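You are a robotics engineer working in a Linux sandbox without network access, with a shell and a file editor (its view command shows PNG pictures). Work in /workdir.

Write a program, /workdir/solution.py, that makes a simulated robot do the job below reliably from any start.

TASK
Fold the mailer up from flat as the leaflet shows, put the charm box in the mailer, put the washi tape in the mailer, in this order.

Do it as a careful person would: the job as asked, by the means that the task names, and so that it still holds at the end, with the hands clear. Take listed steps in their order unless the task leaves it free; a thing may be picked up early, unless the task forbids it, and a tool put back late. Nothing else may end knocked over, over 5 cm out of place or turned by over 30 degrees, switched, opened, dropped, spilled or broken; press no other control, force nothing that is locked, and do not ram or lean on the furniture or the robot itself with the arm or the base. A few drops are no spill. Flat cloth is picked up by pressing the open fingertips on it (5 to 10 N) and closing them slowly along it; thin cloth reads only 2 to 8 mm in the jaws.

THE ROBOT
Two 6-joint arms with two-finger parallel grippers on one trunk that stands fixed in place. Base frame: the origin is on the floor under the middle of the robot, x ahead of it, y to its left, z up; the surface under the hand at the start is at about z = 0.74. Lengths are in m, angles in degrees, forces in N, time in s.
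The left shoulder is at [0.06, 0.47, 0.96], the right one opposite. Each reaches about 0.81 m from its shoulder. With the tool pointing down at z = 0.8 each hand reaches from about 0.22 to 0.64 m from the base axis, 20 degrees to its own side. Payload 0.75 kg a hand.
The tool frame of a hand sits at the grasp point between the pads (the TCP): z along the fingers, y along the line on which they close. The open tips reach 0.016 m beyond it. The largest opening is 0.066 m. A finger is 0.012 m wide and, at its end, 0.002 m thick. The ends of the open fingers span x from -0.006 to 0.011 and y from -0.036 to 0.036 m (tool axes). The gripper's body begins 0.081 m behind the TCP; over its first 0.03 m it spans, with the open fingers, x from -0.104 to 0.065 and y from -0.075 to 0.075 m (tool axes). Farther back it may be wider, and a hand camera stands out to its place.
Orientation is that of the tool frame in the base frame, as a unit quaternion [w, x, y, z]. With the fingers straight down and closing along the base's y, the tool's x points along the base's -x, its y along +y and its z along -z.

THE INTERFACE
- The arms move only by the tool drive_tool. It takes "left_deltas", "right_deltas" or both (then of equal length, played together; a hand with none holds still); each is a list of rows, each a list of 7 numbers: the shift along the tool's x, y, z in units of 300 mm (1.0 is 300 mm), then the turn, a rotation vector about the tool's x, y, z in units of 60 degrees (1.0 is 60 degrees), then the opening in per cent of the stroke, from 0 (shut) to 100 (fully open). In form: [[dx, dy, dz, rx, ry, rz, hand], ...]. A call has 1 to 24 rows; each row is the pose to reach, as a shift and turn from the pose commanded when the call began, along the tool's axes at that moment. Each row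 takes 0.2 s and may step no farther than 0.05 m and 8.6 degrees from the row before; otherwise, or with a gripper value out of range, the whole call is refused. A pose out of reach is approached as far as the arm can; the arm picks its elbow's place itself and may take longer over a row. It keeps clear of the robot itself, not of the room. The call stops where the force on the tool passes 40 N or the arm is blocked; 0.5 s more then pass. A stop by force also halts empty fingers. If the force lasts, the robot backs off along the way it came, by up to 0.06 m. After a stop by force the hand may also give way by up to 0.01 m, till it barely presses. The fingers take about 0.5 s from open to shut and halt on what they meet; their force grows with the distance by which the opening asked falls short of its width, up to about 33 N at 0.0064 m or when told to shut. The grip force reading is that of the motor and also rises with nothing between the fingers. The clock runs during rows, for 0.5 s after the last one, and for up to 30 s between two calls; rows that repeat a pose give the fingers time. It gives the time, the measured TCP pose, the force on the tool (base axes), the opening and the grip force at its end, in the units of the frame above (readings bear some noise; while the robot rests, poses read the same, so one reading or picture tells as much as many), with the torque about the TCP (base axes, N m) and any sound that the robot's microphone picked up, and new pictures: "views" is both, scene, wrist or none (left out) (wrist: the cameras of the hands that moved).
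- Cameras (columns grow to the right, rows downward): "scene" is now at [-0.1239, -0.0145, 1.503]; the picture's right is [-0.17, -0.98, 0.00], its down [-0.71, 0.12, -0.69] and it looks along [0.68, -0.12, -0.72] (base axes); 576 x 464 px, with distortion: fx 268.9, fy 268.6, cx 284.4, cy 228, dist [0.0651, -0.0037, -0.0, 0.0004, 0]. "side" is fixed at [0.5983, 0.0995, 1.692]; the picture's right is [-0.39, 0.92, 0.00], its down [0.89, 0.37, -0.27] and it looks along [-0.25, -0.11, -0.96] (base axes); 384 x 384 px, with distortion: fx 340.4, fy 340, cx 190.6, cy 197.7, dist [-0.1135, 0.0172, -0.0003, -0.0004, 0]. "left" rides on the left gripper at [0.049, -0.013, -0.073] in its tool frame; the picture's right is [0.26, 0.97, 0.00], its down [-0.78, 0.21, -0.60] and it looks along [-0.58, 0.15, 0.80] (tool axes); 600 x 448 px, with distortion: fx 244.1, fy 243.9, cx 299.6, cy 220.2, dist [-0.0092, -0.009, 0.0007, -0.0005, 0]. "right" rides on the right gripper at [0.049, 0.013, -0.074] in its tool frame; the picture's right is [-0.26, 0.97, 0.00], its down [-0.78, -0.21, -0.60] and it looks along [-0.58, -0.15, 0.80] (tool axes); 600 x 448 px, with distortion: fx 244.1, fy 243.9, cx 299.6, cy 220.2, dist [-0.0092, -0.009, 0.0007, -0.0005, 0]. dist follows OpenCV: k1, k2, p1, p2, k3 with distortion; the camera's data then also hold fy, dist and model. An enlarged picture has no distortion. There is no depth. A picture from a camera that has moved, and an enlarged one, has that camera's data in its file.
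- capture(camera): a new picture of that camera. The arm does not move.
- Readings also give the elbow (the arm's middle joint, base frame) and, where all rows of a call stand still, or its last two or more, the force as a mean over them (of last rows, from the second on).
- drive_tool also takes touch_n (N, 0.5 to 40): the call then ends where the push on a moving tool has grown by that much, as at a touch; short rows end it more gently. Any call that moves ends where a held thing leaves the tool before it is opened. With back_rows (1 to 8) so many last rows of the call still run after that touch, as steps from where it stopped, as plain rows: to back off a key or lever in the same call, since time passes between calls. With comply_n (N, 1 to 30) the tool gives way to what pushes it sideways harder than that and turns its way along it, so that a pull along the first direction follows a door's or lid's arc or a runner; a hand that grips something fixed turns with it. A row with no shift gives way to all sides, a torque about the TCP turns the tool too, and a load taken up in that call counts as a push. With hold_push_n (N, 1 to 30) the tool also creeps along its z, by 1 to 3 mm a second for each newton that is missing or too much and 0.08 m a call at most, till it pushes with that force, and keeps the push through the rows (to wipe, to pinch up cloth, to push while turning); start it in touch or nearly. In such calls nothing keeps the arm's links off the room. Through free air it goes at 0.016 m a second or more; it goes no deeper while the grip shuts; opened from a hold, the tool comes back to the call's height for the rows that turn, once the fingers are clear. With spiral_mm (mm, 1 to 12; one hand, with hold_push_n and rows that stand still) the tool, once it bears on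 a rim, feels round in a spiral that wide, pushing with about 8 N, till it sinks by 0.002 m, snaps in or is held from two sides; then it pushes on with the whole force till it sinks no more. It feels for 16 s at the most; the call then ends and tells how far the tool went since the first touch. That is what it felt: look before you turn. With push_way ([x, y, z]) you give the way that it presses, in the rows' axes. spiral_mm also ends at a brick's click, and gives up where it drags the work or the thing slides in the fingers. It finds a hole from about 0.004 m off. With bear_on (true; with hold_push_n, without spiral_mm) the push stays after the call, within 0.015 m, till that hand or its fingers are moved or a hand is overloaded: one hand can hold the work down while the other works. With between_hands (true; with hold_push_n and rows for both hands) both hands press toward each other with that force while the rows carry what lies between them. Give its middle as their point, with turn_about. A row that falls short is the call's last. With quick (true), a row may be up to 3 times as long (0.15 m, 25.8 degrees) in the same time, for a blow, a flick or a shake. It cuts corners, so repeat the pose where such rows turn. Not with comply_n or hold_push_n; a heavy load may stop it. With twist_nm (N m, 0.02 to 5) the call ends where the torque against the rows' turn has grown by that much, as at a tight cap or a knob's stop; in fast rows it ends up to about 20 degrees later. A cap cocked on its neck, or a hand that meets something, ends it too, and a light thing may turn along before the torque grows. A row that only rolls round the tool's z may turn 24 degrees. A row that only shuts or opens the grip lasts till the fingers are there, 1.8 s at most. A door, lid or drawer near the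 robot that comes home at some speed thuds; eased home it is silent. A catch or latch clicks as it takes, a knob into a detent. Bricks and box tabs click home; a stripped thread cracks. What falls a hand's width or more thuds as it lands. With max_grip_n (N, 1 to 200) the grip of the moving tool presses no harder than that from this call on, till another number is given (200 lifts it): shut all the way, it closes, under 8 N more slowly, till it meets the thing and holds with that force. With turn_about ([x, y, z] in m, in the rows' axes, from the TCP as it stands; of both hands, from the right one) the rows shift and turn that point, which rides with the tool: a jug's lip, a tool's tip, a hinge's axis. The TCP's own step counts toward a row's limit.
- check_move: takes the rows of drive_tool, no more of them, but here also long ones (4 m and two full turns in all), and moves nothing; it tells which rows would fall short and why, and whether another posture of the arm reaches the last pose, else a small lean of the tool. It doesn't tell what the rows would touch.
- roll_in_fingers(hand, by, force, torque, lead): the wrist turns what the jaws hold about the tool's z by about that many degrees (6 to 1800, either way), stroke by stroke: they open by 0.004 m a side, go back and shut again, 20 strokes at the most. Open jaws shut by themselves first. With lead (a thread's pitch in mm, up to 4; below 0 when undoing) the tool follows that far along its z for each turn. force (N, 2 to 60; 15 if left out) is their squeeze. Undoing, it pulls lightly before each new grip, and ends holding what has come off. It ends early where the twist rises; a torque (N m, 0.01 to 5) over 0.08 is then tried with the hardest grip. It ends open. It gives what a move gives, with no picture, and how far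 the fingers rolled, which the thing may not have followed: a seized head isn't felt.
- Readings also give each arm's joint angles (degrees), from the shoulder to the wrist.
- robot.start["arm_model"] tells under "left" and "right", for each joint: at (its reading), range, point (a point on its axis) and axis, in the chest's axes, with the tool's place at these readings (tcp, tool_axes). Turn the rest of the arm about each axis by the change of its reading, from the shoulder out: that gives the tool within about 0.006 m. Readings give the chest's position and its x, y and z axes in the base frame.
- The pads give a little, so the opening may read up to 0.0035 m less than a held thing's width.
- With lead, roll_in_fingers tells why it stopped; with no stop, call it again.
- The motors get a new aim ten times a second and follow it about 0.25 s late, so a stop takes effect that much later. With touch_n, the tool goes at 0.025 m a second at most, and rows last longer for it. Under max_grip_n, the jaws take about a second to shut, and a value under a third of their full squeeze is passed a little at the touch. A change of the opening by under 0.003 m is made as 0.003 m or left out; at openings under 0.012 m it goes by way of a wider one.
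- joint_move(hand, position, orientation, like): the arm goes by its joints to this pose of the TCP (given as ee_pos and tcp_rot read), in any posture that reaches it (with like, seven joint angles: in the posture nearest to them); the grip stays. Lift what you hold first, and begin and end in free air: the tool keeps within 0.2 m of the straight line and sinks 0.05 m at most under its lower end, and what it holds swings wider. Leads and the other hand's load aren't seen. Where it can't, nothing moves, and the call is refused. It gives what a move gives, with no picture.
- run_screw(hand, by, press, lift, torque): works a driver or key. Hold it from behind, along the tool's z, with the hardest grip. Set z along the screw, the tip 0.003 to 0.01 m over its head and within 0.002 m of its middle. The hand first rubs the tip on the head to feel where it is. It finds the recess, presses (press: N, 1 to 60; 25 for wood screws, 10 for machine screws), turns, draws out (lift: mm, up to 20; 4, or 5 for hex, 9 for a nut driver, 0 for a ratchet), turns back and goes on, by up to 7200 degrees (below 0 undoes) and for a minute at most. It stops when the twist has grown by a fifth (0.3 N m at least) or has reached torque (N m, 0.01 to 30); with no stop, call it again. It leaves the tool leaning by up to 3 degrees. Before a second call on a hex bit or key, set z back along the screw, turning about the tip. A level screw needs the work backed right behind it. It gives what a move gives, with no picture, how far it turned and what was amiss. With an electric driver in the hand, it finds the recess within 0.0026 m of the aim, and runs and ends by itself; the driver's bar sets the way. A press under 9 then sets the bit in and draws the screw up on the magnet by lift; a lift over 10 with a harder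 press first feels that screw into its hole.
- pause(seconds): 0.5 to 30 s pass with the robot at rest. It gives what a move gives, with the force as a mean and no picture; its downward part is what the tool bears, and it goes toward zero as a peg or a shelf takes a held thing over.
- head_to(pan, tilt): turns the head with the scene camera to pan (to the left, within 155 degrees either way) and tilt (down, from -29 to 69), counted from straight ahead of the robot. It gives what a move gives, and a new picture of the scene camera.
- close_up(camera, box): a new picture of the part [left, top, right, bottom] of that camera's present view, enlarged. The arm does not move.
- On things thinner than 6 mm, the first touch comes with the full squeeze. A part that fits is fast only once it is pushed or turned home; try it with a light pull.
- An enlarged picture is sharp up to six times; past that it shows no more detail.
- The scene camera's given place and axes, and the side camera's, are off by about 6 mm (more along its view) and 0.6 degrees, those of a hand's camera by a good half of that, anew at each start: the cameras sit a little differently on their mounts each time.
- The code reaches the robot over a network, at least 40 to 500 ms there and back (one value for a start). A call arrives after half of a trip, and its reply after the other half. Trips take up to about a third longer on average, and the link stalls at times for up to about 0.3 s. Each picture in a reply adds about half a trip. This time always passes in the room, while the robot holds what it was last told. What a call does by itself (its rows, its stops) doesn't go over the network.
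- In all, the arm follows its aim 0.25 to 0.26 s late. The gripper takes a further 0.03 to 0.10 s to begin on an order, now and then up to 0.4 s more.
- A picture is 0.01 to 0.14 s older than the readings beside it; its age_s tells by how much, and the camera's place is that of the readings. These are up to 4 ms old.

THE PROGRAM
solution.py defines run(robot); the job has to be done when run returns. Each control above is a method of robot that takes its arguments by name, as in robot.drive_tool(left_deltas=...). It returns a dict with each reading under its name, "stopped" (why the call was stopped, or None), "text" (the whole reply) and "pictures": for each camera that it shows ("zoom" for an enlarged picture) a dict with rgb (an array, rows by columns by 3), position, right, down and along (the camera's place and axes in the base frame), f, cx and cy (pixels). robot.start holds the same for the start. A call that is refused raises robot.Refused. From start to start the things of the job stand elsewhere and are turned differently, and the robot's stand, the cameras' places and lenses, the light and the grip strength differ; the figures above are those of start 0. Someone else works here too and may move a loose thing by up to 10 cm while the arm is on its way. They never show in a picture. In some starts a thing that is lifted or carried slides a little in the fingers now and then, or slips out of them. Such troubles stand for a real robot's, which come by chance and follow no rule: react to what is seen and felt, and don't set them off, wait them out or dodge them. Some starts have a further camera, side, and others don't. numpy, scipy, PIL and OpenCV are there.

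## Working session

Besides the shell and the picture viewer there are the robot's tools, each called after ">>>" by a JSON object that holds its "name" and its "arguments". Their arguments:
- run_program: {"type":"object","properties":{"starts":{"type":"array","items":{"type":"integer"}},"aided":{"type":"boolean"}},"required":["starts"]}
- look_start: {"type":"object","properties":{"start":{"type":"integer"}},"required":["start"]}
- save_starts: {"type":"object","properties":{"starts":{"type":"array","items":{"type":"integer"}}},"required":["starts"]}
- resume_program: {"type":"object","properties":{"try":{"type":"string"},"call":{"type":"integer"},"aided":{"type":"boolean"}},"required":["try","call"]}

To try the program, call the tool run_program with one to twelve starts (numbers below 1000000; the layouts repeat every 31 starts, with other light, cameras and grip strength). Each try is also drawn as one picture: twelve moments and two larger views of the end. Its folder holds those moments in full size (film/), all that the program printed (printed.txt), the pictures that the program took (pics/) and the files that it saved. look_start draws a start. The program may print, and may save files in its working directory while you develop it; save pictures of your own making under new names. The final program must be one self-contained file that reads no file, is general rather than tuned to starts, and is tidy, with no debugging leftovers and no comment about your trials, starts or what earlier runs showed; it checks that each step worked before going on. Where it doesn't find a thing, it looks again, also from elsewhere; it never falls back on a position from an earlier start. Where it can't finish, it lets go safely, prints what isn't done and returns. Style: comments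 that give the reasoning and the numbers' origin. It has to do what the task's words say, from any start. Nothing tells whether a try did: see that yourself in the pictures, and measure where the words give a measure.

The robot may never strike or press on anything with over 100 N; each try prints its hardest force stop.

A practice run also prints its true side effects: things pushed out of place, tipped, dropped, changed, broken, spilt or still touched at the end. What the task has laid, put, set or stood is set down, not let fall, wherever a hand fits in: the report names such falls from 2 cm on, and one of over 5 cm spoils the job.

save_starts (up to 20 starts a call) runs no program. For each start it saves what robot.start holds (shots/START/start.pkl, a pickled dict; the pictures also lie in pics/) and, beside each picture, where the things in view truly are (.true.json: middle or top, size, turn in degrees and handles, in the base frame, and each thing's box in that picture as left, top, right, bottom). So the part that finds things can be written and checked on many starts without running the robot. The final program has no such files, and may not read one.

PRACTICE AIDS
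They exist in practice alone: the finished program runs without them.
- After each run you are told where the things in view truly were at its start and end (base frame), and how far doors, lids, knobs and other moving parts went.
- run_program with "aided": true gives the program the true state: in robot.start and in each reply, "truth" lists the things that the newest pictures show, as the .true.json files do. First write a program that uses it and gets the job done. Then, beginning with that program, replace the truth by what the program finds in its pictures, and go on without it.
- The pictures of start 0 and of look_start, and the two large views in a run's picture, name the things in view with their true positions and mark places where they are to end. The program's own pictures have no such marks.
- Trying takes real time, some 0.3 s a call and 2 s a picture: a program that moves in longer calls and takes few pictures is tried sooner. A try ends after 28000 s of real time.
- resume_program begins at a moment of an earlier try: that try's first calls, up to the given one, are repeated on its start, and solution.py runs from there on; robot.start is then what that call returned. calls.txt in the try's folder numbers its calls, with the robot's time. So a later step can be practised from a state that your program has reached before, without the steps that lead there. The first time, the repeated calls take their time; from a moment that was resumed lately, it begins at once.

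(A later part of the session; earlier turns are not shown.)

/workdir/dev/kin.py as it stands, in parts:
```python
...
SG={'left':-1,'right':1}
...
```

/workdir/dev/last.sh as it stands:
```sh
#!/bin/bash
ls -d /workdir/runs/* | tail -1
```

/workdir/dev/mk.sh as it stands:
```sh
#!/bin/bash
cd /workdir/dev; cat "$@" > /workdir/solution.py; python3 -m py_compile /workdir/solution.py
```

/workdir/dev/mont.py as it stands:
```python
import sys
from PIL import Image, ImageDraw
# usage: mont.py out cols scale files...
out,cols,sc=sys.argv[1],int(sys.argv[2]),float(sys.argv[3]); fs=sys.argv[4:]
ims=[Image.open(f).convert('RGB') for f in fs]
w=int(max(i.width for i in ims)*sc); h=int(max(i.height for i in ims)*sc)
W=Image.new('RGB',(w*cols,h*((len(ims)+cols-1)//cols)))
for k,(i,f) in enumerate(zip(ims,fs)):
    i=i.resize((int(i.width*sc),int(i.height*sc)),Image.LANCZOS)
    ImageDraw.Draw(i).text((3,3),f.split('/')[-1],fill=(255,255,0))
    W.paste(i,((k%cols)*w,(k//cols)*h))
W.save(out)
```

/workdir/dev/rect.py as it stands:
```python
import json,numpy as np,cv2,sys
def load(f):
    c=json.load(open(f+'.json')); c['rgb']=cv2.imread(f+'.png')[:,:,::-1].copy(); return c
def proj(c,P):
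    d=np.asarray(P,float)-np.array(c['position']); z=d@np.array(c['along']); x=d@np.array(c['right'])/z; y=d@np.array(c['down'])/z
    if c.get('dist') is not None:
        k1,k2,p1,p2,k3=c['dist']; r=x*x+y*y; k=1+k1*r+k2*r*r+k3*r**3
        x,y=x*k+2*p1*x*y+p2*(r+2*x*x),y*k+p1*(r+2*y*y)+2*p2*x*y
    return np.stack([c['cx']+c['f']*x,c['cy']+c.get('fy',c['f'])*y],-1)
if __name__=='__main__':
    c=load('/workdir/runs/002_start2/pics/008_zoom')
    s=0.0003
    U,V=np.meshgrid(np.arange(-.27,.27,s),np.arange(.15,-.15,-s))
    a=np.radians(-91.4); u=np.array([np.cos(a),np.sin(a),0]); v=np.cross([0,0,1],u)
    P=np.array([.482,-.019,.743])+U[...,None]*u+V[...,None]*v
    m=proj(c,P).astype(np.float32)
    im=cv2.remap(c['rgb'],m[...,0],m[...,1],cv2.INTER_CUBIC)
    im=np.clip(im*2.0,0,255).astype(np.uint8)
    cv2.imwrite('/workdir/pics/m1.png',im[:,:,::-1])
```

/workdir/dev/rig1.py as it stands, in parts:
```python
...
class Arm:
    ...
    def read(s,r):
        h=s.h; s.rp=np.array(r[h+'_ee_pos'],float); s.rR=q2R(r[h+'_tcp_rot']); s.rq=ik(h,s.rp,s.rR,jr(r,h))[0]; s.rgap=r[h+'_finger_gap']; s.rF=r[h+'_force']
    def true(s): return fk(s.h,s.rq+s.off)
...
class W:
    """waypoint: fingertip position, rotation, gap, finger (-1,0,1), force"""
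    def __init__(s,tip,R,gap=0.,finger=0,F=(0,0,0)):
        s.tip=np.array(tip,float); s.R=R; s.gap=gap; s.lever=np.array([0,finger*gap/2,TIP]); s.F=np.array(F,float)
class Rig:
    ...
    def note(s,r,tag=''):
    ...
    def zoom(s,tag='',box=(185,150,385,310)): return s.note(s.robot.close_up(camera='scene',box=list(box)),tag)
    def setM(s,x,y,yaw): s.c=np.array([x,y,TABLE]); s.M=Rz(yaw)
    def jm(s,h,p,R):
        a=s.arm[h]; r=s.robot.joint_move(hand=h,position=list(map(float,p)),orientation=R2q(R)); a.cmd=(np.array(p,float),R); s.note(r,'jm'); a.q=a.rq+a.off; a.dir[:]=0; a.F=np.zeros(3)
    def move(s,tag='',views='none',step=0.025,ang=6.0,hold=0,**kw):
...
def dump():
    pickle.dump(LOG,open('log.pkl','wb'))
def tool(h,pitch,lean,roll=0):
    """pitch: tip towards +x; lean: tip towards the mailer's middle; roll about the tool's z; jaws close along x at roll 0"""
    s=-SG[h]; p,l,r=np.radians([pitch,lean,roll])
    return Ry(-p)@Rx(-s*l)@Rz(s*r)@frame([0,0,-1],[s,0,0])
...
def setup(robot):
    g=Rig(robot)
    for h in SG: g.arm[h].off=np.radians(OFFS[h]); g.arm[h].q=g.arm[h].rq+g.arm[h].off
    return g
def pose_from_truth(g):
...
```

View /workdir/pics/m1.png

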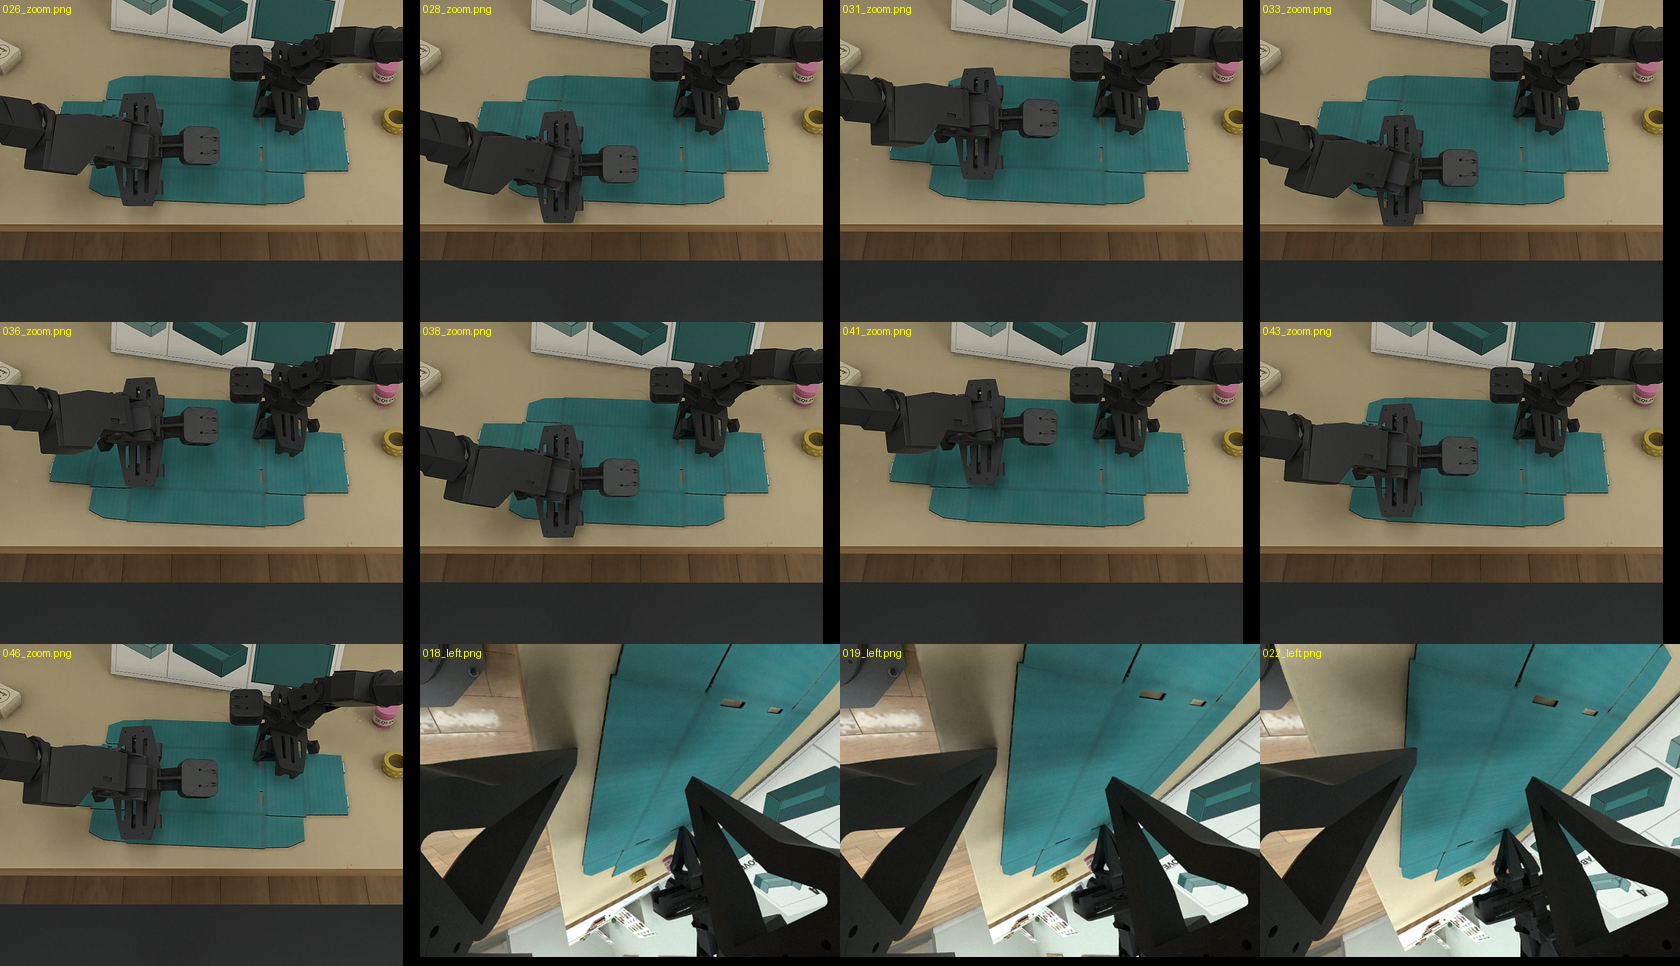

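```bash
cd /workdir/dev; cat > e4.py <<'E'
def tipnow(g,h,w):
    p,R=g.arm[h].true(); return g.M.T@(p+R@w.lever-g.c)
def run(robot):
    g=setup(robot)
    g.note(robot.head_to(pan=0,tilt=55))
    for h in SG: g.jm(h,[0.36,-0.3*SG[h],.92],tool(h,10,20))
    g.zoom(); pose_from_truth(g)
    h='right'; R=tool(h,0,25); H=lambda z,F=0:W([.025,-.06,z],R,STROKE,0,(0,0,-F))
    g.move('hold',right=[H(.03)])
    g.move('hold',right=[H(.005),H(.005,8)],step=.008)
    R=tool('left',30,10); L=lambda x,z,F=(0,0,0):W([x,.07,z],R,STROKE,-1,F)
    g.move('pre',left=[L(-.14,.04)])
    g.move('table',left=[L(-.14,.012),L(-.14,.002)],step=.008)
    z0=tipnow(g,'left',L(0,0))[2]
    g.move('unload',left=[L(-.14,z0+.003),L(-.136,z0)],step=.004,views='wrist')
    for x in(-.132,-.128,-.125,-.122):
        g.move('edge',left=[L(x,z0-.0005)],step=.004,views='wrist' if x>-.126 else 'none')
    for x,z in((-.120,.003),(-.118,.007),(-.116,.015)):
        g.move('lift',left=[L(x,z0+z)],step=.002,views='wrist')
    arc=lambda a,r=.05:L(-.0665-r*np.cos(np.radians(a)),.0045+r*np.sin(np.radians(a)))
    for a0,a1 in((20,45),(30,90),(60,120),(80,150)):
        g.move('arc',left=[arc(a) for a in range(a0,a1+1,5)],step=.01)
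        g.zoom()
        g.move('back',left=[arc(a) for a in range(a1,max(a1-90,10)-1,-10)],step=.01)
        g.zoom()
    g.note(robot.pause(seconds=20))
    g.zoom()
    dump()
E
./mk.sh kin.py rig1.py e4.py
```

```text
(no output)
```

>>> {"name": "run_program", "arguments": {"starts": [2], "aided": true}}

```text
start 2: the program ran to its end; ended at 82 s after 34 calls; force stops 0; side effects: kit box is still touched; picture: runs/008_start2/film.png
truly, at the start (base frame, m): mailer middle [0.482, -0.019, 0.741], turned -91.0 degrees; charm box middle [0.616, 0.357, 0.753], turned 58.0 degrees; mailer inside top [0.486, -0.019, 0.743], turned -91.0 degrees; washi tape middle [0.471, -0.331, 0.75], turned 118.0 degrees; mailer right front ear middle [0.382, -0.151, 0.741], turned to 0.0 degrees (shut 90.0, open 0.0); mailer right outer wall middle [0.479, -0.159, 0.741], turned to 0.0 degrees (shut 90.0, open 0.0); mailer right wall top middle [0.478, -0.193, 0.741], turned to 0.0 degrees (shut 90.0, open 0.0); mailer front wall middle [0.384, -0.016, 0.741], turned to 0.0 degrees (shut 90.0, open 0.0); mailer right inner wall middle [0.477, -0.228, 0.741], turned to 0.0 degrees (shut 90.0, open 0.0); mailer right back ear middle [0.576, -0.156, 0.741], turned to 0.0 degrees (shut 90.0, open 0.0); sequin pot middle [0.58, -0.33, 0.759], turned -90.0 degrees; mailer left front ear middle [0.389, 0.119, 0.741], turned to 0.0 degrees (shut 90.0, open 0.0); mailer back wall middle [0.581, -0.021, 0.741], turned to 0.0 degrees (shut 90.0, open 0.0)
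truly, at the end (base frame, m): mailer middle [0.484, -0.018, 0.741], turned -92.0 degrees; charm box middle [0.616, 0.357, 0.753], turned 58.0 degrees; mailer inside top [0.488, -0.019, 0.743], turned -92.0 degrees; washi tape middle [0.471, -0.331, 0.75], turned 118.0 degrees; mailer right outer wall middle [0.479, -0.158, 0.741], turned to 0.0 degrees (shut 90.0, open 0.0); mailer back wall middle [0.582, -0.022, 0.741], turned to 0.0 degrees (shut 90.0, open 0.0); mailer right back ear middle [0.576, -0.156, 0.741], turned to 0.0 degrees (shut 90.0, open 0.0); mailer left front ear middle [0.391, 0.119, 0.742], turned to -0.0 degrees (shut 90.0, open 0.0); mailer front wall middle [0.385, -0.015, 0.741], turned to 0.0 degrees (shut 90.0, open 0.0); mailer right wall top middle [0.478, -0.193, 0.742], turned to -0.0 degrees (shut 90.0, open 0.0); mailer left outer wall middle [0.488, 0.121, 0.742], turned to 0.1 degrees (shut 90.0, open 0.0); mailer right front ear middle [0.382, -0.15, 0.741], turned to 0.0 degrees (shut 90.0, open 0.0); mailer right inner wall middle [0.477, -0.228, 0.742], turned to -0.0 degrees (shut 90.0, open 0.0); mailer left wall top middle [0.489, 0.156, 0.742], turned to -0.0 degrees (shut 90.0, open 0.0); mailer left inner wall middle [0.49, 0.191, 0.742], turned to -0.0 degrees (shut 90.0, open 0.0); mailer left back ear middle [0.585, 0.113, 0.742], turned to 0.0 degrees (shut 90.0, open 0.0)
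truly, parts that move: mailer right front ear turns from 90 (shut) to 0 (open) degrees: 0 at the start, 0 to 0 on the way, 0 at the end; mailer right outer wall turns from 90 (shut) to 0 (open) degrees: 0 at the start, 0 to 0 on the way, 0 at the end; mailer right wall top turns from 90 (shut) to 0 (open) degrees: 0 at the start, 0 to 0 on the way, -0 at the end; mailer front wall turns from 90 (shut) to 0 (open) degrees: 0 at the start, 0 to 0 on the way, 0 at the end; mailer right inner wall turns from 90 (shut) to 0 (open) degrees: 0 at the start, 0 to 0 on the way, -0 at the end; mailer right back ear turns from 90 (shut) to 0 (open) degrees: 0 at the start, 0 to 0 on the way, 0 at the end; mailer left front ear turns from 90 (shut) to 0 (open) degrees: 0 at the start, 0 to 0 on the way, -0 at the end; mailer back wall turns from 90 (shut) to 0 (open) degrees: 0 at the start, 0 to 0 on the way, 0 at the end
```

```bash
cd $(/workdir/dev/last.sh); tail -n +4 log.txt | cut -c1-110; cd pics; python3 /workdir/dev/mont.py /workdir/pics/m1.png 4 .7 $(ls *left.png | tail -6) $(ls *zoom.png | tail -7|head -6) 
```

```text
mailer [ 0.4824 -0.0186  0.74  ] -1.312349987299677
#5 hold r t=10.5 tip=[ 25.9 -63.4  30.8] err=[ 0.9 -3.4  0.8] rot=0.2 F=[-5.8, -4.9, 2.2] gap=0.0661 q=[ 35.  
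#6 hold r t=12.7 tip=[ 27.4 -60.9   5.9] err=[ 2.4 -0.9  0.9] rot=0.9 F=[-5.0, -3.3, 12.1] gap=0.0661 q=[ 35. 
#7 pre l t=15.8 tip=[-141.7   70.    39.1] err=[-1.7  0.  -0.9] rot=0.2 F=[-2.3, 3.1, 1.7] gap=0.0661 q=[ 59. 
#8 table l t=17.9 tip=[-140.8   68.5    5.1] err=[-0.8 -1.5  3.1] rot=0.2 F=[-4.6, 5.6, 7.7] gap=0.0661 q=[ 59
   #9 unload truth [0.482, -0.019, 0.741] -91.0 0 
#9 unload l t=19.6 tip=[-138.8   67.2    5.2] err=[-2.8 -2.8  0.1] rot=0.5 F=[-4.5, 6.8, 6.3] gap=0.0661 q=[ 5
#10 edge l t=21.1 tip=[-136.6   65.3    5.1] err=[-4.6 -4.7  0.5] rot=0.6 F=[-5.7, 5.4, 5.8] gap=0.0661 q=[ 59
#11 edge l t=22.2 tip=[-133.5   63.4    5.1] err=[-5.5 -6.6  0.5] rot=0.6 F=[-6.2, 5.4, 6.0] gap=0.0661 q=[ 59
   #12 edge truth [0.482, -0.019, 0.741] -91.0 0 
#12 edge l t=23.4 tip=[-131.    63.9    5.3] err=[-6.  -6.1  0.7] rot=0.4 F=[-5.8, 4.9, 3.9] gap=0.0661 q=[ 58
   #13 edge truth [0.482, -0.019, 0.741] -91.0 0 
#13 edge l t=24.7 tip=[-129.5   63.9    5.1] err=[-7.5 -6.1  0.5] rot=0.6 F=[-7.0, 5.8, 4.1] gap=0.0661 q=[ 58
   #14 lift truth [0.483, -0.019, 0.741] -92.0 0 
#14 lift l t=26.4 tip=[-128.7   64.4    5.6] err=[-8.7 -5.6 -2.5] rot=0.9 F=[-3.8, 0.3, -4.2] gap=0.0661 q=[ 5
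   #15 lift truth [0.484, -0.019, 0.741] -92.0 0 
#15 lift l t=28.1 tip=[-117.3   70.5   11.9] err=[ 0.7  0.5 -0.2] rot=0.2 F=[-0.8, -0.4, -3.8] gap=0.0661 q=[ 
   #16 lift truth [0.484, -0.019, 0.741] -92.0 0 
#16 lift l t=30.1 tip=[-116.4   70.    19.9] err=[-0.4 -0.  -0.2] rot=0.3 F=[-1.0, 0.2, -3.7] gap=0.0661 q=[ 5
#17 arc l t=32.4 tip=[-103.5   70.7   38.9] err=[-1.6  0.7 -0.9] rot=0.2 F=[-0.3, 0.7, -4.5] gap=0.0661 q=[ 55
   #18  truth [0.484, -0.019, 0.741] -92.0 0 
#19 back l t=34.7 tip=[-115.2   71.    18.2] err=[-0.4  1.   0.7] rot=0.2 F=[0.7, -1.1, 2.2] gap=0.0661 q=[ 56
   #20  truth [0.484, -0.019, 0.741] -92.0 0 
#21 arc l t=39.0 tip=[-68.5  69.   55.1] err=[-2.  -1.   0.6] rot=0.3 F=[-4.1, 5.3, 1.7] gap=0.0661 q=[ 52.  3
   #22  truth [0.484, -0.019, 0.741] -92.0 0 
#23 back l t=42.3 tip=[-114.5   69.6   13. ] err=[ 1.2 -0.4 -0.2] rot=0.1 F=[1.5, -0.9, 1.6] gap=0.0661 q=[ 56
   #24  truth [0.484, -0.019, 0.741] -92.0 0 
#25 arc l t=47.2 tip=[-43.2  70.4  46.3] err=[-1.7  0.4 -1.5] rot=0.4 F=[-5.0, 4.8, 1.4] gap=0.0661 q=[ 49.  4
   #26  truth [0.484, -0.019, 0.741] -92.0 0 
#27 back l t=50.6 tip=[-109.2   70.4   29.4] err=[ 0.7  0.4 -0.1] rot=0.2 F=[1.8, -2.1, 3.1] gap=0.0661 q=[ 56
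   #28  truth [0.484, -0.019, 0.741] -92.0 0 
#29 arc l t=55.9 tip=[-23.6  68.9  29.6] err=[-0.4 -1.1  0.1] rot=0.1 F=[-5.3, 5.5, 1.5] gap=0.0661 q=[ 47.  4
   #30  truth [0.484, -0.019, 0.741] -92.0 0 
#31 back l t=59.4 tip=[-91.5  70.9  46.8] err=[ 0.   0.9 -1. ] rot=0.3 F=[4.5, -4.2, -3.5] gap=0.0661 q=[ 54. 
   #32  truth [0.484, -0.019, 0.741] -92.0 0 
   #34  truth [0.484, -0.018, 0.741] -92.0 0 
```

View /workdir/pics/m1.png

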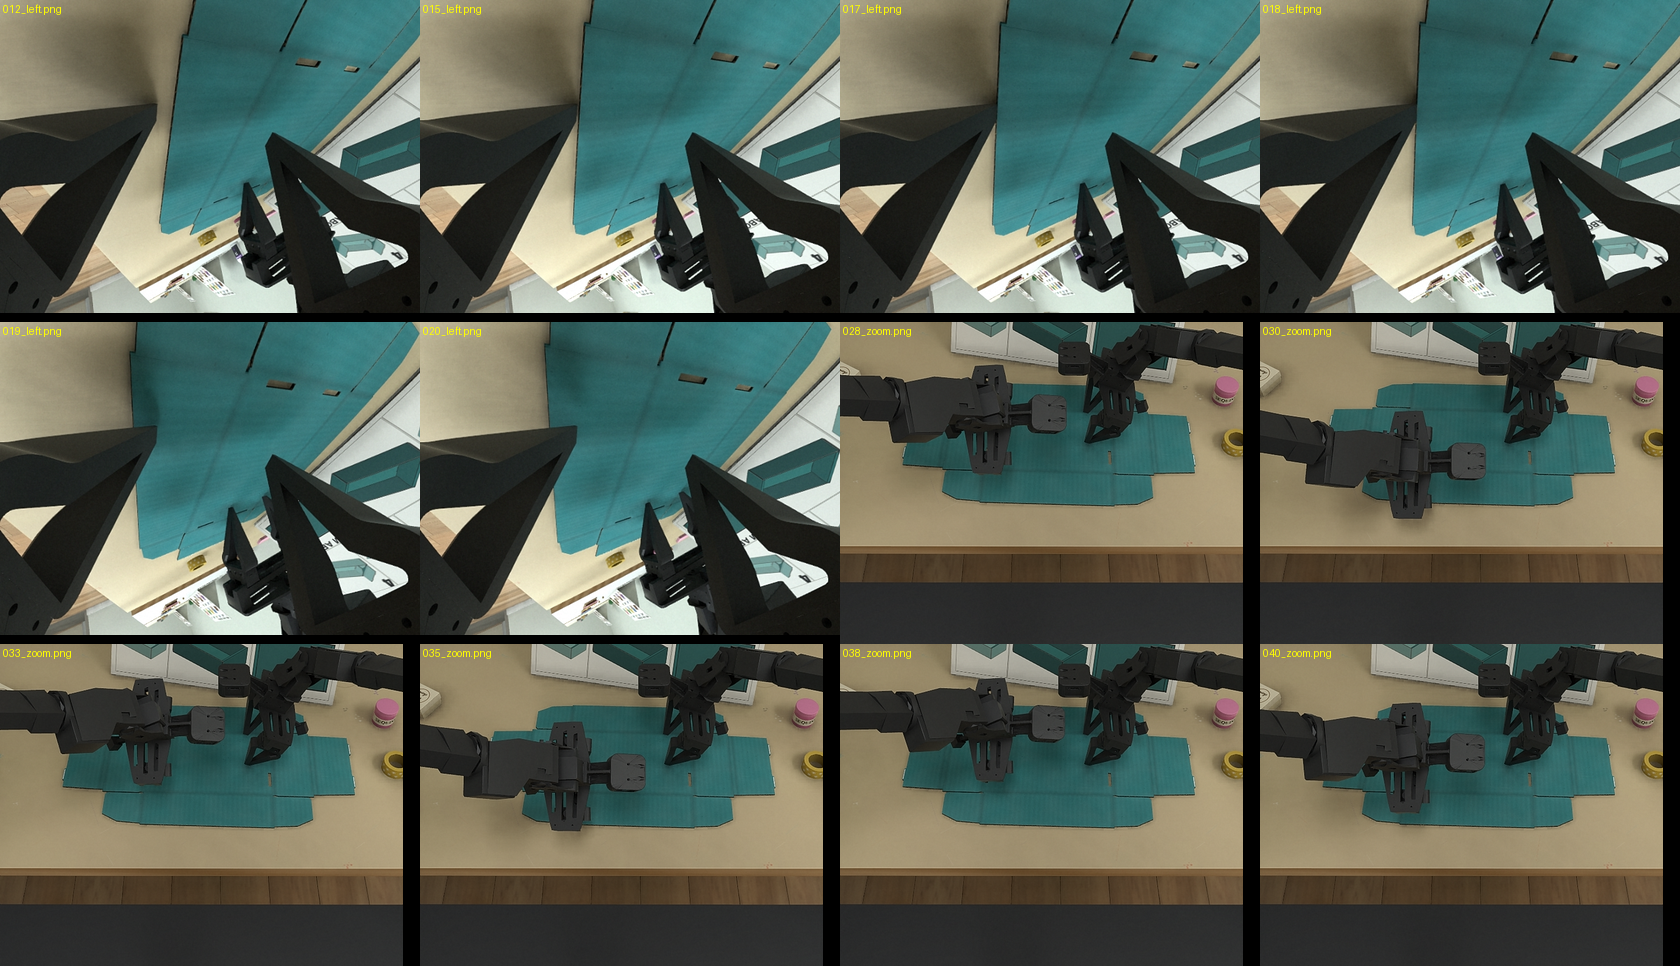

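```bash
cd /workdir/dev; cat >> rig1.py <<'E'
def tipnow(g,h,w):
    p,R=g.arm[h].true(); return g.M.T@(p+R@w.lever-g.c)
def drag(g,x,y,yaw):
    P=lambda z,F=0:{h:[W([0,-.15*SG[h],z],tool(h,10,20),F=(0,0,-F))] for h in SG}
    g.move('above',**P(.03))
    g.move('down',**P(.006),step=.008)
    g.move('press',**P(.006,4))
    g.setM(x,y,yaw)
    g.move('drag',**P(.006,4),step=.01)
    g.move('rel',**P(.006,0))
    g.move('up',**P(.04))
    g.zoom(); pose_from_truth(g)
E
cat > e4.py <<'E'
def run(robot):
    g=setup(robot)
    g.note(robot.head_to(pan=0,tilt=55))
    for h in SG: g.jm(h,[0.36,-0.3*SG[h],.92],tool(h,10,20))
    g.zoom(); pose_from_truth(g)
    drag(g,.37,0,0)
    R=tool('left',45,10); L=lambda x,z,F=(0,0,0):W([x,.07,z],R,STROKE,-1,F)
    g.move('pre',left=[L(-.145,.04),L(-.145,-.008),L(-.12,-.005)])
    for z in(.005,.015,.025):
        g.move('lift',left=[L(-.12,z)],step=.004); g.zoom()
    g.move('lift',left=[L(-.12,.004)],step=.004); g.zoom()
    h='right'; Rr=tool(h,0,25); H=lambda z,F=0:W([.025,-.06,z],Rr,STROKE,0,(0,0,-F))
    g.move('hold',right=[H(.03)])
    g.move('hold',right=[H(.005),H(.005,8)],step=.008)
    R=tool('left',30,10)
    arc=lambda a,r=.05:L(-.0665-r*np.cos(np.radians(a)),.0045+r*np.sin(np.radians(a)))
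    for a0,a1 in((10,45),(20,90),(40,120),(70,150)):
        g.move('arc',left=[arc(a) for a in range(a0,a1+1,5)],step=.01)
        g.zoom()
        g.move('back',left=[arc(a) for a in range(a1,max(a1-90,5)-1,-10)],step=.01)
        g.zoom()
    g.note(robot.pause(seconds=20))
    g.zoom()
    dump()
E
./mk.sh kin.py rig1.py e4.py
```

```text
(no output)
```

>>> {"name": "run_program", "arguments": {"starts": [2], "aided": true}}

```text
start 2: the program ran to its end; ended at 89 s after 40 calls; force stops 0; side effects: kit box is still touched; picture: runs/009_start2/film.png
truly, at the start (base frame, m): mailer middle [0.482, -0.019, 0.741], turned -91.0 degrees; charm box middle [0.616, 0.357, 0.753], turned 58.0 degrees; mailer inside top [0.486, -0.019, 0.743], turned -91.0 degrees; washi tape middle [0.471, -0.331, 0.75], turned 118.0 degrees; mailer right front ear middle [0.382, -0.151, 0.741], turned to 0.0 degrees (shut 90.0, open 0.0); mailer right outer wall middle [0.479, -0.159, 0.741], turned to 0.0 degrees (shut 90.0, open 0.0); mailer right wall top middle [0.478, -0.193, 0.741], turned to 0.0 degrees (shut 90.0, open 0.0); mailer front wall middle [0.384, -0.016, 0.741], turned to 0.0 degrees (shut 90.0, open 0.0); mailer right inner wall middle [0.477, -0.228, 0.741], turned to 0.0 degrees (shut 90.0, open 0.0); mailer right back ear middle [0.576, -0.156, 0.741], turned to 0.0 degrees (shut 90.0, open 0.0); sequin pot middle [0.58, -0.33, 0.759], turned -90.0 degrees; mailer left front ear middle [0.389, 0.119, 0.741], turned to 0.0 degrees (shut 90.0, open 0.0); mailer back wall middle [0.581, -0.021, 0.741], turned to 0.0 degrees (shut 90.0, open 0.0)
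truly, at the end (base frame, m): mailer middle [0.396, -0.007, 0.741], turned -88.0 degrees; charm box middle [0.616, 0.357, 0.753], turned 58.0 degrees; mailer inside top [0.4, -0.007, 0.743], turned -88.0 degrees; washi tape middle [0.471, -0.331, 0.75], turned 118.0 degrees; mailer right outer wall middle [0.401, -0.147, 0.742], turned to 0.0 degrees (shut 90.0, open 0.0); mailer back wall middle [0.495, -0.004, 0.742], turned to 0.1 degrees (shut 90.0, open 0.0); mailer right back ear middle [0.498, -0.138, 0.742], turned to 0.0 degrees (shut 90.0, open 0.0); mailer right wall top middle [0.402, -0.182, 0.742], turned to 0.1 degrees (shut 90.0, open 0.0); mailer left front ear middle [0.295, 0.124, 0.742], turned to 0.0 degrees (shut 90.0, open 0.0); mailer front wall middle [0.298, -0.01, 0.742], turned to 0.0 degrees (shut 90.0, open 0.0); mailer right front ear middle [0.304, -0.145, 0.742], turned to 0.0 degrees (shut 90.0, open 0.0); mailer left outer wall middle [0.392, 0.133, 0.741], turned to -0.0 degrees (shut 90.0, open 0.0); mailer right inner wall middle [0.404, -0.216, 0.742], turned to 0.0 degrees (shut 90.0, open 0.0); mailer left wall top middle [0.39, 0.168, 0.742], turned to 0.3 degrees (shut 90.0, open 0.0); mailer left inner wall middle [0.389, 0.202, 0.742], turned to -0.0 degrees (shut 90.0, open 0.0); mailer left back ear middle [0.489, 0.131, 0.742], turned to 0.0 degrees (shut 90.0, open 0.0)
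truly, parts that move: mailer right front ear turns from 90 (shut) to 0 (open) degrees: 0 at the start, 0 to 0 on the way, 0 at the end; mailer right outer wall turns from 90 (shut) to 0 (open) degrees: 0 at the start, 0 to 0.1 on the way, 0 at the end; mailer right wall top turns from 90 (shut) to 0 (open) degrees: 0 at the start, 0 to 0.2 on the way, 0.1 at the end; mailer front wall turns from 90 (shut) to 0 (open) degrees: 0 at the start, 0 to 0 on the way, 0 at the end; mailer right inner wall turns from 90 (shut) to 0 (open) degrees: 0 at the start, 0 to 0 on the way, 0 at the end; mailer right back ear turns from 90 (shut) to 0 (open) degrees: 0 at the start, 0 to 0 on the way, 0 at the end; mailer left front ear turns from 90 (shut) to 0 (open) degrees: 0 at the start, 0 to 0 on the way, 0 at the end; mailer back wall turns from 90 (shut) to 0 (open) degrees: 0 at the start, 0 to 0.1 on the way, 0.1 at the end
```

```bash
cd $(/workdir/dev/last.sh); tail -n +17 log.txt | cut -c1-110; cd pics; python3 /workdir/dev/mont.py /workdir/pics/m1.png 4 .6 $(ls *zoom.png | tail -13|head -12) 
```

```text
   #11  truth [0.397, -0.006, 0.742] -88.0 0 
mailer [ 0.3966 -0.006   0.74  ] 1.81953455712491
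    ["left hand out of reach, approached as far as the arm can: row 7 (row 7: the arm would meet the robot's b
#12 pre l t=21.7 tip=[-117.    91.1   42.1] err=[ 3.  21.1 47.1] rot=4.6 F=[3.0, 9.4, 10.5] gap=0.0661 q=[ 72.
#13 lift l t=23.2 tip=[-122.3   90.1   47.9] err=[-2.3 20.1 42.9] rot=5.0 F=[3.8, -3.8, -2.8] gap=0.0661 q=[ 7
   #14  truth [0.397, -0.006, 0.742] -88.0 0 
#15 lift l t=25.2 tip=[-127.8   89.9   53.5] err=[-7.8 19.9 38.5] rot=5.3 F=[1.6, -0.8, -3.9] gap=0.0661 q=[ 7
   #16  truth [0.397, -0.006, 0.742] -88.0 0 
#17 lift l t=27.3 tip=[-128.5   90.8   64.1] err=[-8.5 20.8 39.1] rot=5.4 F=[0.1, -1.0, -3.7] gap=0.0661 q=[ 7
   #18  truth [0.397, -0.006, 0.742] -88.0 0 
#19 lift l t=30.0 tip=[-125.2   83.9   51.3] err=[-5.2 13.9 47.3] rot=5.0 F=[2.6, 4.7, 8.9] gap=0.0661 q=[ 73.
   #20  truth [0.397, -0.006, 0.742] -88.0 0 
#21 hold r t=32.8 tip=[ 24.  -57.3  28.6] err=[-1.   2.7 -1.4] rot=0.4 F=[-5.3, -4.2, 1.8] gap=0.0657 q=[ 42. 
#22 hold r t=34.9 tip=[ 27.  -57.8   5.9] err=[2.  2.2 0.9] rot=0.7 F=[1.2, 3.6, 8.3] gap=0.0657 q=[ 42.  44. 
#23 arc l t=37.8 tip=[-109.1   85.4   78.5] err=[-7.2 15.4 38.7] rot=5.1 F=[-1.6, 0.6, -3.1] gap=0.0661 q=[ 63
   #24  truth [0.397, -0.006, 0.741] -88.0 0 
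#25 back l t=40.5 tip=[-125.4   85.2   48.2] err=[-9.  15.2 39.3] rot=5.3 F=[1.3, -1.3, 2.3] gap=0.0661 q=[ 65
   #26  truth [0.397, -0.006, 0.741] -88.0 0 
#27 arc l t=45.2 tip=[-73.   86.   89.6] err=[-6.5 16.  35.1] rot=5.3 F=[-3.4, 4.8, 1.5] gap=0.0661 q=[ 58.  2
   #28  truth [0.397, -0.007, 0.741] -88.0 0 
#29 back l t=48.7 tip=[-125.7   85.1   54.5] err=[-10.   15.1  41.3] rot=5.3 F=[1.6, -0.9, 1.4] gap=0.0661 q=[
   #30  truth [0.396, -0.007, 0.741] -88.0 0 
#31 arc l t=54.1 tip=[-50.6  84.9  79.2] err=[-9.1 14.9 31.4] rot=5.2 F=[-3.6, 4.4, 0.7] gap=0.0661 q=[ 56.  2
   #32  truth [0.396, -0.007, 0.741] -88.0 0 
#33 back l t=57.5 tip=[-117.8   87.4   70.3] err=[-8.  17.4 40.8] rot=5.2 F=[1.1, -1.4, 2.6] gap=0.0661 q=[ 64
   #34  truth [0.396, -0.007, 0.741] -88.0 0 
#35 arc l t=63.1 tip=[-32.3  84.7  60.9] err=[-9.1 14.7 31.4] rot=5.1 F=[-3.6, 5.0, 2.2] gap=0.0661 q=[ 54.  2
   #36  truth [0.396, -0.007, 0.741] -88.0 0 
#37 back l t=66.6 tip=[-96.5  86.9  84.8] err=[-5.  16.9 37. ] rot=5.1 F=[3.2, -4.6, -2.9] gap=0.0661 q=[ 61. 
   #38  truth [0.396, -0.007, 0.741] -88.0 0 
   #40  truth [0.396, -0.007, 0.741] -88.0 0 
```

View /workdir/pics/m1.png

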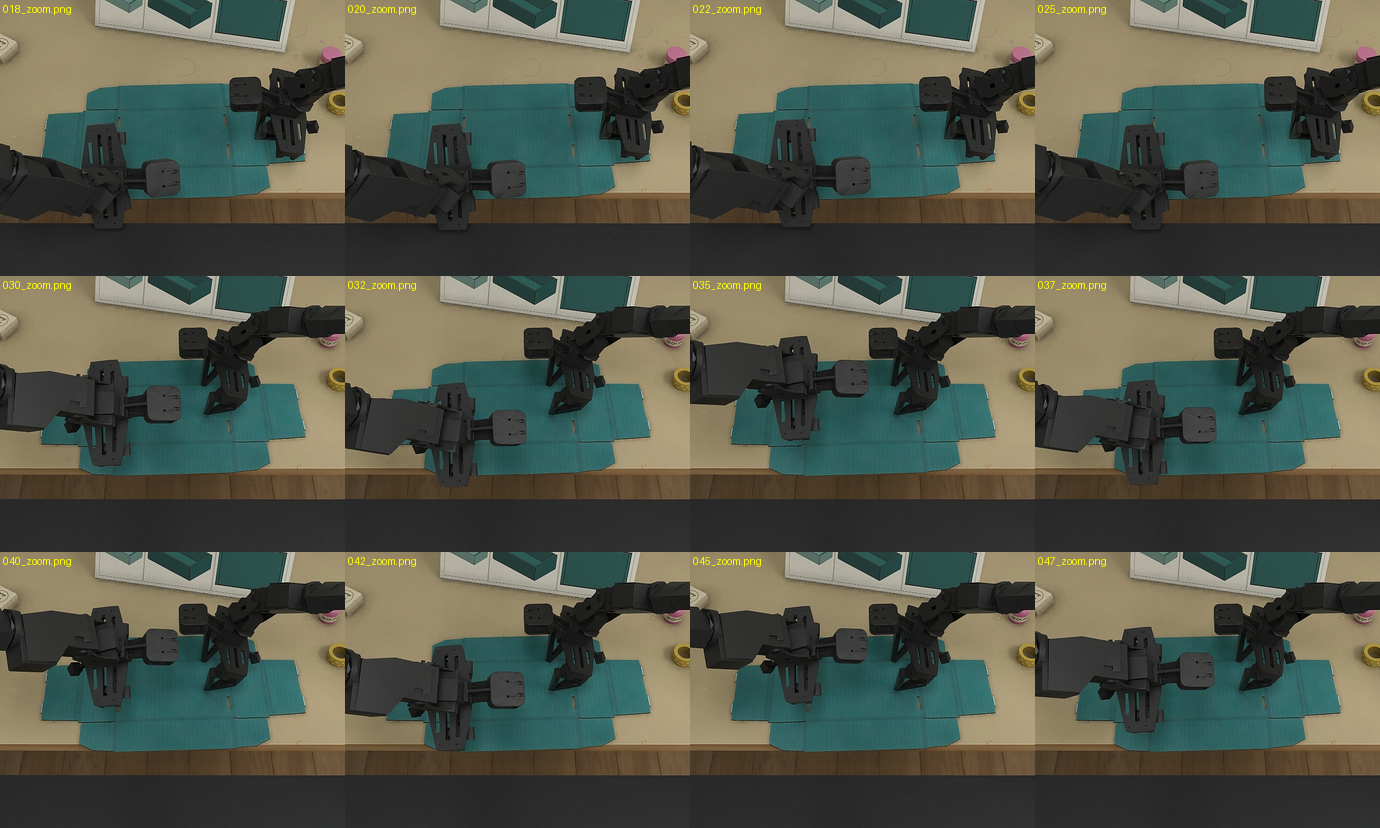

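```bash
cd /workdir/dev; python3 - <<'E'
import re
s=open('e4.py').read()
s=s.replace("drag(g,.37,0,0)","drag(g,.36,0,0)").replace("R=tool('left',45,10)","R=tool('left',15,15)").replace("L(-.145,-.008),L(-.12,-.005)]","L(-.145,-.004),L(-.12,-.002)]").replace("R=tool('left',30,10)","R=tool('left',20,15)")
open('e4.py','w').write(s)
from rect import *
c=load('/workdir/runs/009_start2/pics/047_zoom')
for z in(.74,.80,.83):
  for py in(322,333,372):
    d=np.array(c['along'])+np.array(c['down'])*(py-c['cy'])/c['f']; p=np.array(c['position']); print(z,py,(p+d*(z-p[2])/d[2])[0].round(3))
E
./mk.sh kin.py rig1.py e4.py
```

```text
0.74 322 0.273
0.74 333 0.26
0.74 372 0.217
0.8 322 0.24
0.8 333 0.229
0.8 372 0.189
0.83 322 0.224
0.83 333 0.213
0.83 372 0.175
```

>>> {"name": "run_program", "arguments": {"starts": [2], "aided": true}}

```text
start 2: the program ran to its end; ended at 88 s after 40 calls; force stops 0; side effects: kit box is still touched; picture: runs/010_start2/film.png
truly, at the start (base frame, m): mailer middle [0.482, -0.019, 0.741], turned -91.0 degrees; charm box middle [0.616, 0.357, 0.753], turned 58.0 degrees; mailer inside top [0.486, -0.019, 0.743], turned -91.0 degrees; washi tape middle [0.471, -0.331, 0.75], turned 118.0 degrees; mailer right front ear middle [0.382, -0.151, 0.741], turned to 0.0 degrees (shut 90.0, open 0.0); mailer right outer wall middle [0.479, -0.159, 0.741], turned to 0.0 degrees (shut 90.0, open 0.0); mailer right wall top middle [0.478, -0.193, 0.741], turned to 0.0 degrees (shut 90.0, open 0.0); mailer front wall middle [0.384, -0.016, 0.741], turned to 0.0 degrees (shut 90.0, open 0.0); mailer right inner wall middle [0.477, -0.228, 0.741], turned to 0.0 degrees (shut 90.0, open 0.0); mailer right back ear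 middle [0.576, -0.156, 0.741], turned to 0.0 degrees (shut 90.0, open 0.0); sequin pot middle [0.58, -0.33, 0.759], turned -90.0 degrees; mailer left front ear middle [0.389, 0.119, 0.741], turned to 0.0 degrees (shut 90.0, open 0.0); mailer back wall middle [0.581, -0.021, 0.741], turned to 0.0 degrees (shut 90.0, open 0.0)
truly, at the end (base frame, m): mailer middle [0.396, -0.01, 0.741], turned -89.0 degrees; charm box middle [0.616, 0.357, 0.753], turned 58.0 degrees; mailer inside top [0.4, -0.01, 0.743], turned -89.0 degrees; washi tape middle [0.471, -0.331, 0.75], turned 118.0 degrees; mailer right outer wall middle [0.398, -0.15, 0.741], turned to 0.0 degrees (shut 90.0, open 0.0); mailer left front ear middle [0.296, 0.123, 0.742], turned to 0.2 degrees (shut 90.0, open 0.0); mailer back wall middle [0.494, -0.008, 0.742], turned to 1.0 degrees (shut 90.0, open 0.0); mailer front wall middle [0.297, -0.012, 0.741], turned to 0.0 degrees (shut 90.0, open 0.0); mailer right back ear middle [0.495, -0.143, 0.742], turned to 0.0 degrees (shut 90.0, open 0.0); mailer right wall top middle [0.399, -0.185, 0.742], turned to 0.1 degrees (shut 90.0, open 0.0); mailer left outer wall middle [0.393, 0.13, 0.742], turned to 0.1 degrees (shut 90.0, open 0.0); mailer right front ear middle [0.301, -0.147, 0.742], turned to 0.1 degrees (shut 90.0, open 0.0); mailer left wall top middle [0.392, 0.165, 0.742], turned to 0.3 degrees (shut 90.0, open 0.0); mailer right inner wall middle [0.4, -0.219, 0.742], turned to 0.0 degrees (shut 90.0, open 0.0); mailer left inner wall middle [0.391, 0.199, 0.742], turned to -0.0 degrees (shut 90.0, open 0.0); mailer left back ear middle [0.49, 0.126, 0.742], turned to 0.1 degrees (shut 90.0, open 0.0)
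truly, parts that move: mailer right front ear turns from 90 (shut) to 0 (open) degrees: 0 at the start, 0 to 0.1 on the way, 0.1 at the end; mailer right outer wall turns from 90 (shut) to 0 (open) degrees: 0 at the start, 0 to 0 on the way, 0 at the end; mailer right wall top turns from 90 (shut) to 0 (open) degrees: 0 at the start, 0 to 0.2 on the way, 0.1 at the end; mailer front wall turns from 90 (shut) to 0 (open) degrees: 0 at the start, -1.2 to 0 on the way, 0 at the end; mailer right inner wall turns from 90 (shut) to 0 (open) degrees: 0 at the start, 0 to 0 on the way, 0 at the end; mailer right back ear turns from 90 (shut) to 0 (open) degrees: 0 at the start, 0 to 0 on the way, 0 at the end; mailer left front ear turns from 90 (shut) to 0 (open) degrees: 0 at the start, 0 to 0.2 on the way, 0.2 at the end; mailer back wall turns from 90 (shut) to 0 (open) degrees: 0 at the start, 0 to 1 on the way, 1 at the end
```

```bash
cd $(/workdir/dev/last.sh); tail -n +17 log.txt | cut -c1-110; cd pics; python3 /workdir/dev/mont.py /workdir/pics/m1.png 4 .6 $(ls *zoom.png | tail -13|head -12) 
```

```text
   #11  truth [0.389, -0.008, 0.742] -88.0 0 
mailer [ 0.3888 -0.0084  0.74  ] 2.122714643710466
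#12 pre l t=22.2 tip=[-120.5   72.8   -3.8] err=[-0.5  2.8 -1.8] rot=0.3 F=[-2.4, 4.4, 1.5] gap=0.0661 q=[ 61.
#13 lift l t=23.5 tip=[-121.1   71.2    5.5] err=[-1.1  1.2  0.5] rot=0.2 F=[0.3, -0.5, -4.0] gap=0.0661 q=[ 6
   #14  truth [0.395, -0.009, 0.742] -89.0 0 
#15 lift l t=25.6 tip=[-119.9   70.6   14. ] err=[ 0.1  0.6 -1. ] rot=0.5 F=[-0.6, 0.2, -2.9] gap=0.0661 q=[ 6
   #16  truth [0.395, -0.009, 0.742] -89.0 0 
#17 lift l t=27.7 tip=[-118.9   68.7   26.4] err=[ 1.1 -1.3  1.4] rot=0.4 F=[0.1, -1.4, -4.3] gap=0.0661 q=[ 6
   #18  truth [0.395, -0.009, 0.742] -89.0 0 
#19 lift l t=30.4 tip=[-118.7   66.9    7.4] err=[ 1.3 -3.1  3.4] rot=0.8 F=[-2.2, 1.8, 7.0] gap=0.0661 q=[ 61
   #20  truth [0.395, -0.01, 0.751] -89.0 4 FW=-1
#21 hold r t=32.9 tip=[ 23.7 -58.2  28.6] err=[-1.3  1.8 -1.4] rot=0.1 F=[-4.3, -3.5, 1.9] gap=0.0657 q=[ 42. 
#22 hold r t=35.0 tip=[ 26.8 -58.    6.1] err=[1.8 2.  1.1] rot=0.6 F=[-1.3, 2.4, 8.1] gap=0.0657 q=[ 42.  43.
#23 arc l t=37.7 tip=[-102.9   70.1   40.6] err=[-1.1  0.1  0.7] rot=0.3 F=[0.0, -0.5, -3.3] gap=0.0661 q=[ 61
   #24  truth [0.395, -0.01, 0.741] -89.0 0 BW=1
#25 back l t=40.2 tip=[-114.6   70.9    8.9] err=[1.7 0.9 0. ] rot=0.1 F=[-0.6, 1.4, 6.3] gap=0.0657 q=[ 62.  
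   #26  truth [0.395, -0.01, 0.741] -89.0 0 BW=1
#27 arc l t=44.9 tip=[-67.2  70.3  54.5] err=[-0.7  0.3 -0. ] rot=0.3 F=[-3.7, 4.5, 0.1] gap=0.0661 q=[ 57.  2
   #28  truth [0.395, -0.01, 0.741] -89.0 0 BW=1
#29 back l t=48.2 tip=[-115.4   69.9   13.5] err=[ 0.4 -0.1  0.3] rot=0.1 F=[1.6, -1.1, 1.5] gap=0.0661 q=[ 63
   #30  truth [0.395, -0.01, 0.741] -89.0 0 BW=1
#31 arc l t=53.4 tip=[-42.9  69.4  47. ] err=[-1.4 -0.6 -0.8] rot=0.3 F=[-3.8, 4.3, 1.1] gap=0.0661 q=[ 54.  3
   #32  truth [0.395, -0.01, 0.741] -89.0 0 BW=1
#33 back l t=57.0 tip=[-108.1   72.6   29.4] err=[ 1.7  2.6 -0.1] rot=0.3 F=[1.2, -1.4, 2.5] gap=0.0661 q=[ 62
   #34  truth [0.395, -0.01, 0.741] -89.0 0 BW=1
#35 arc l t=62.5 tip=[-23.9  69.5  29.8] err=[-0.7 -0.5  0.3] rot=0.3 F=[-4.0, 4.9, 2.5] gap=0.0661 q=[ 52.  3
   #36  truth [0.395, -0.01, 0.741] -89.0 0 BW=1
#37 back l t=66.1 tip=[-90.2  70.1  47.8] err=[1.3 0.1 0. ] rot=0.2 F=[3.7, -5.2, -4.1] gap=0.0661 q=[ 59.  27
   #38  truth [0.395, -0.01, 0.741] -89.0 0 BW=1
   #40  truth [0.396, -0.01, 0.741] -89.0 0 BW=1
```

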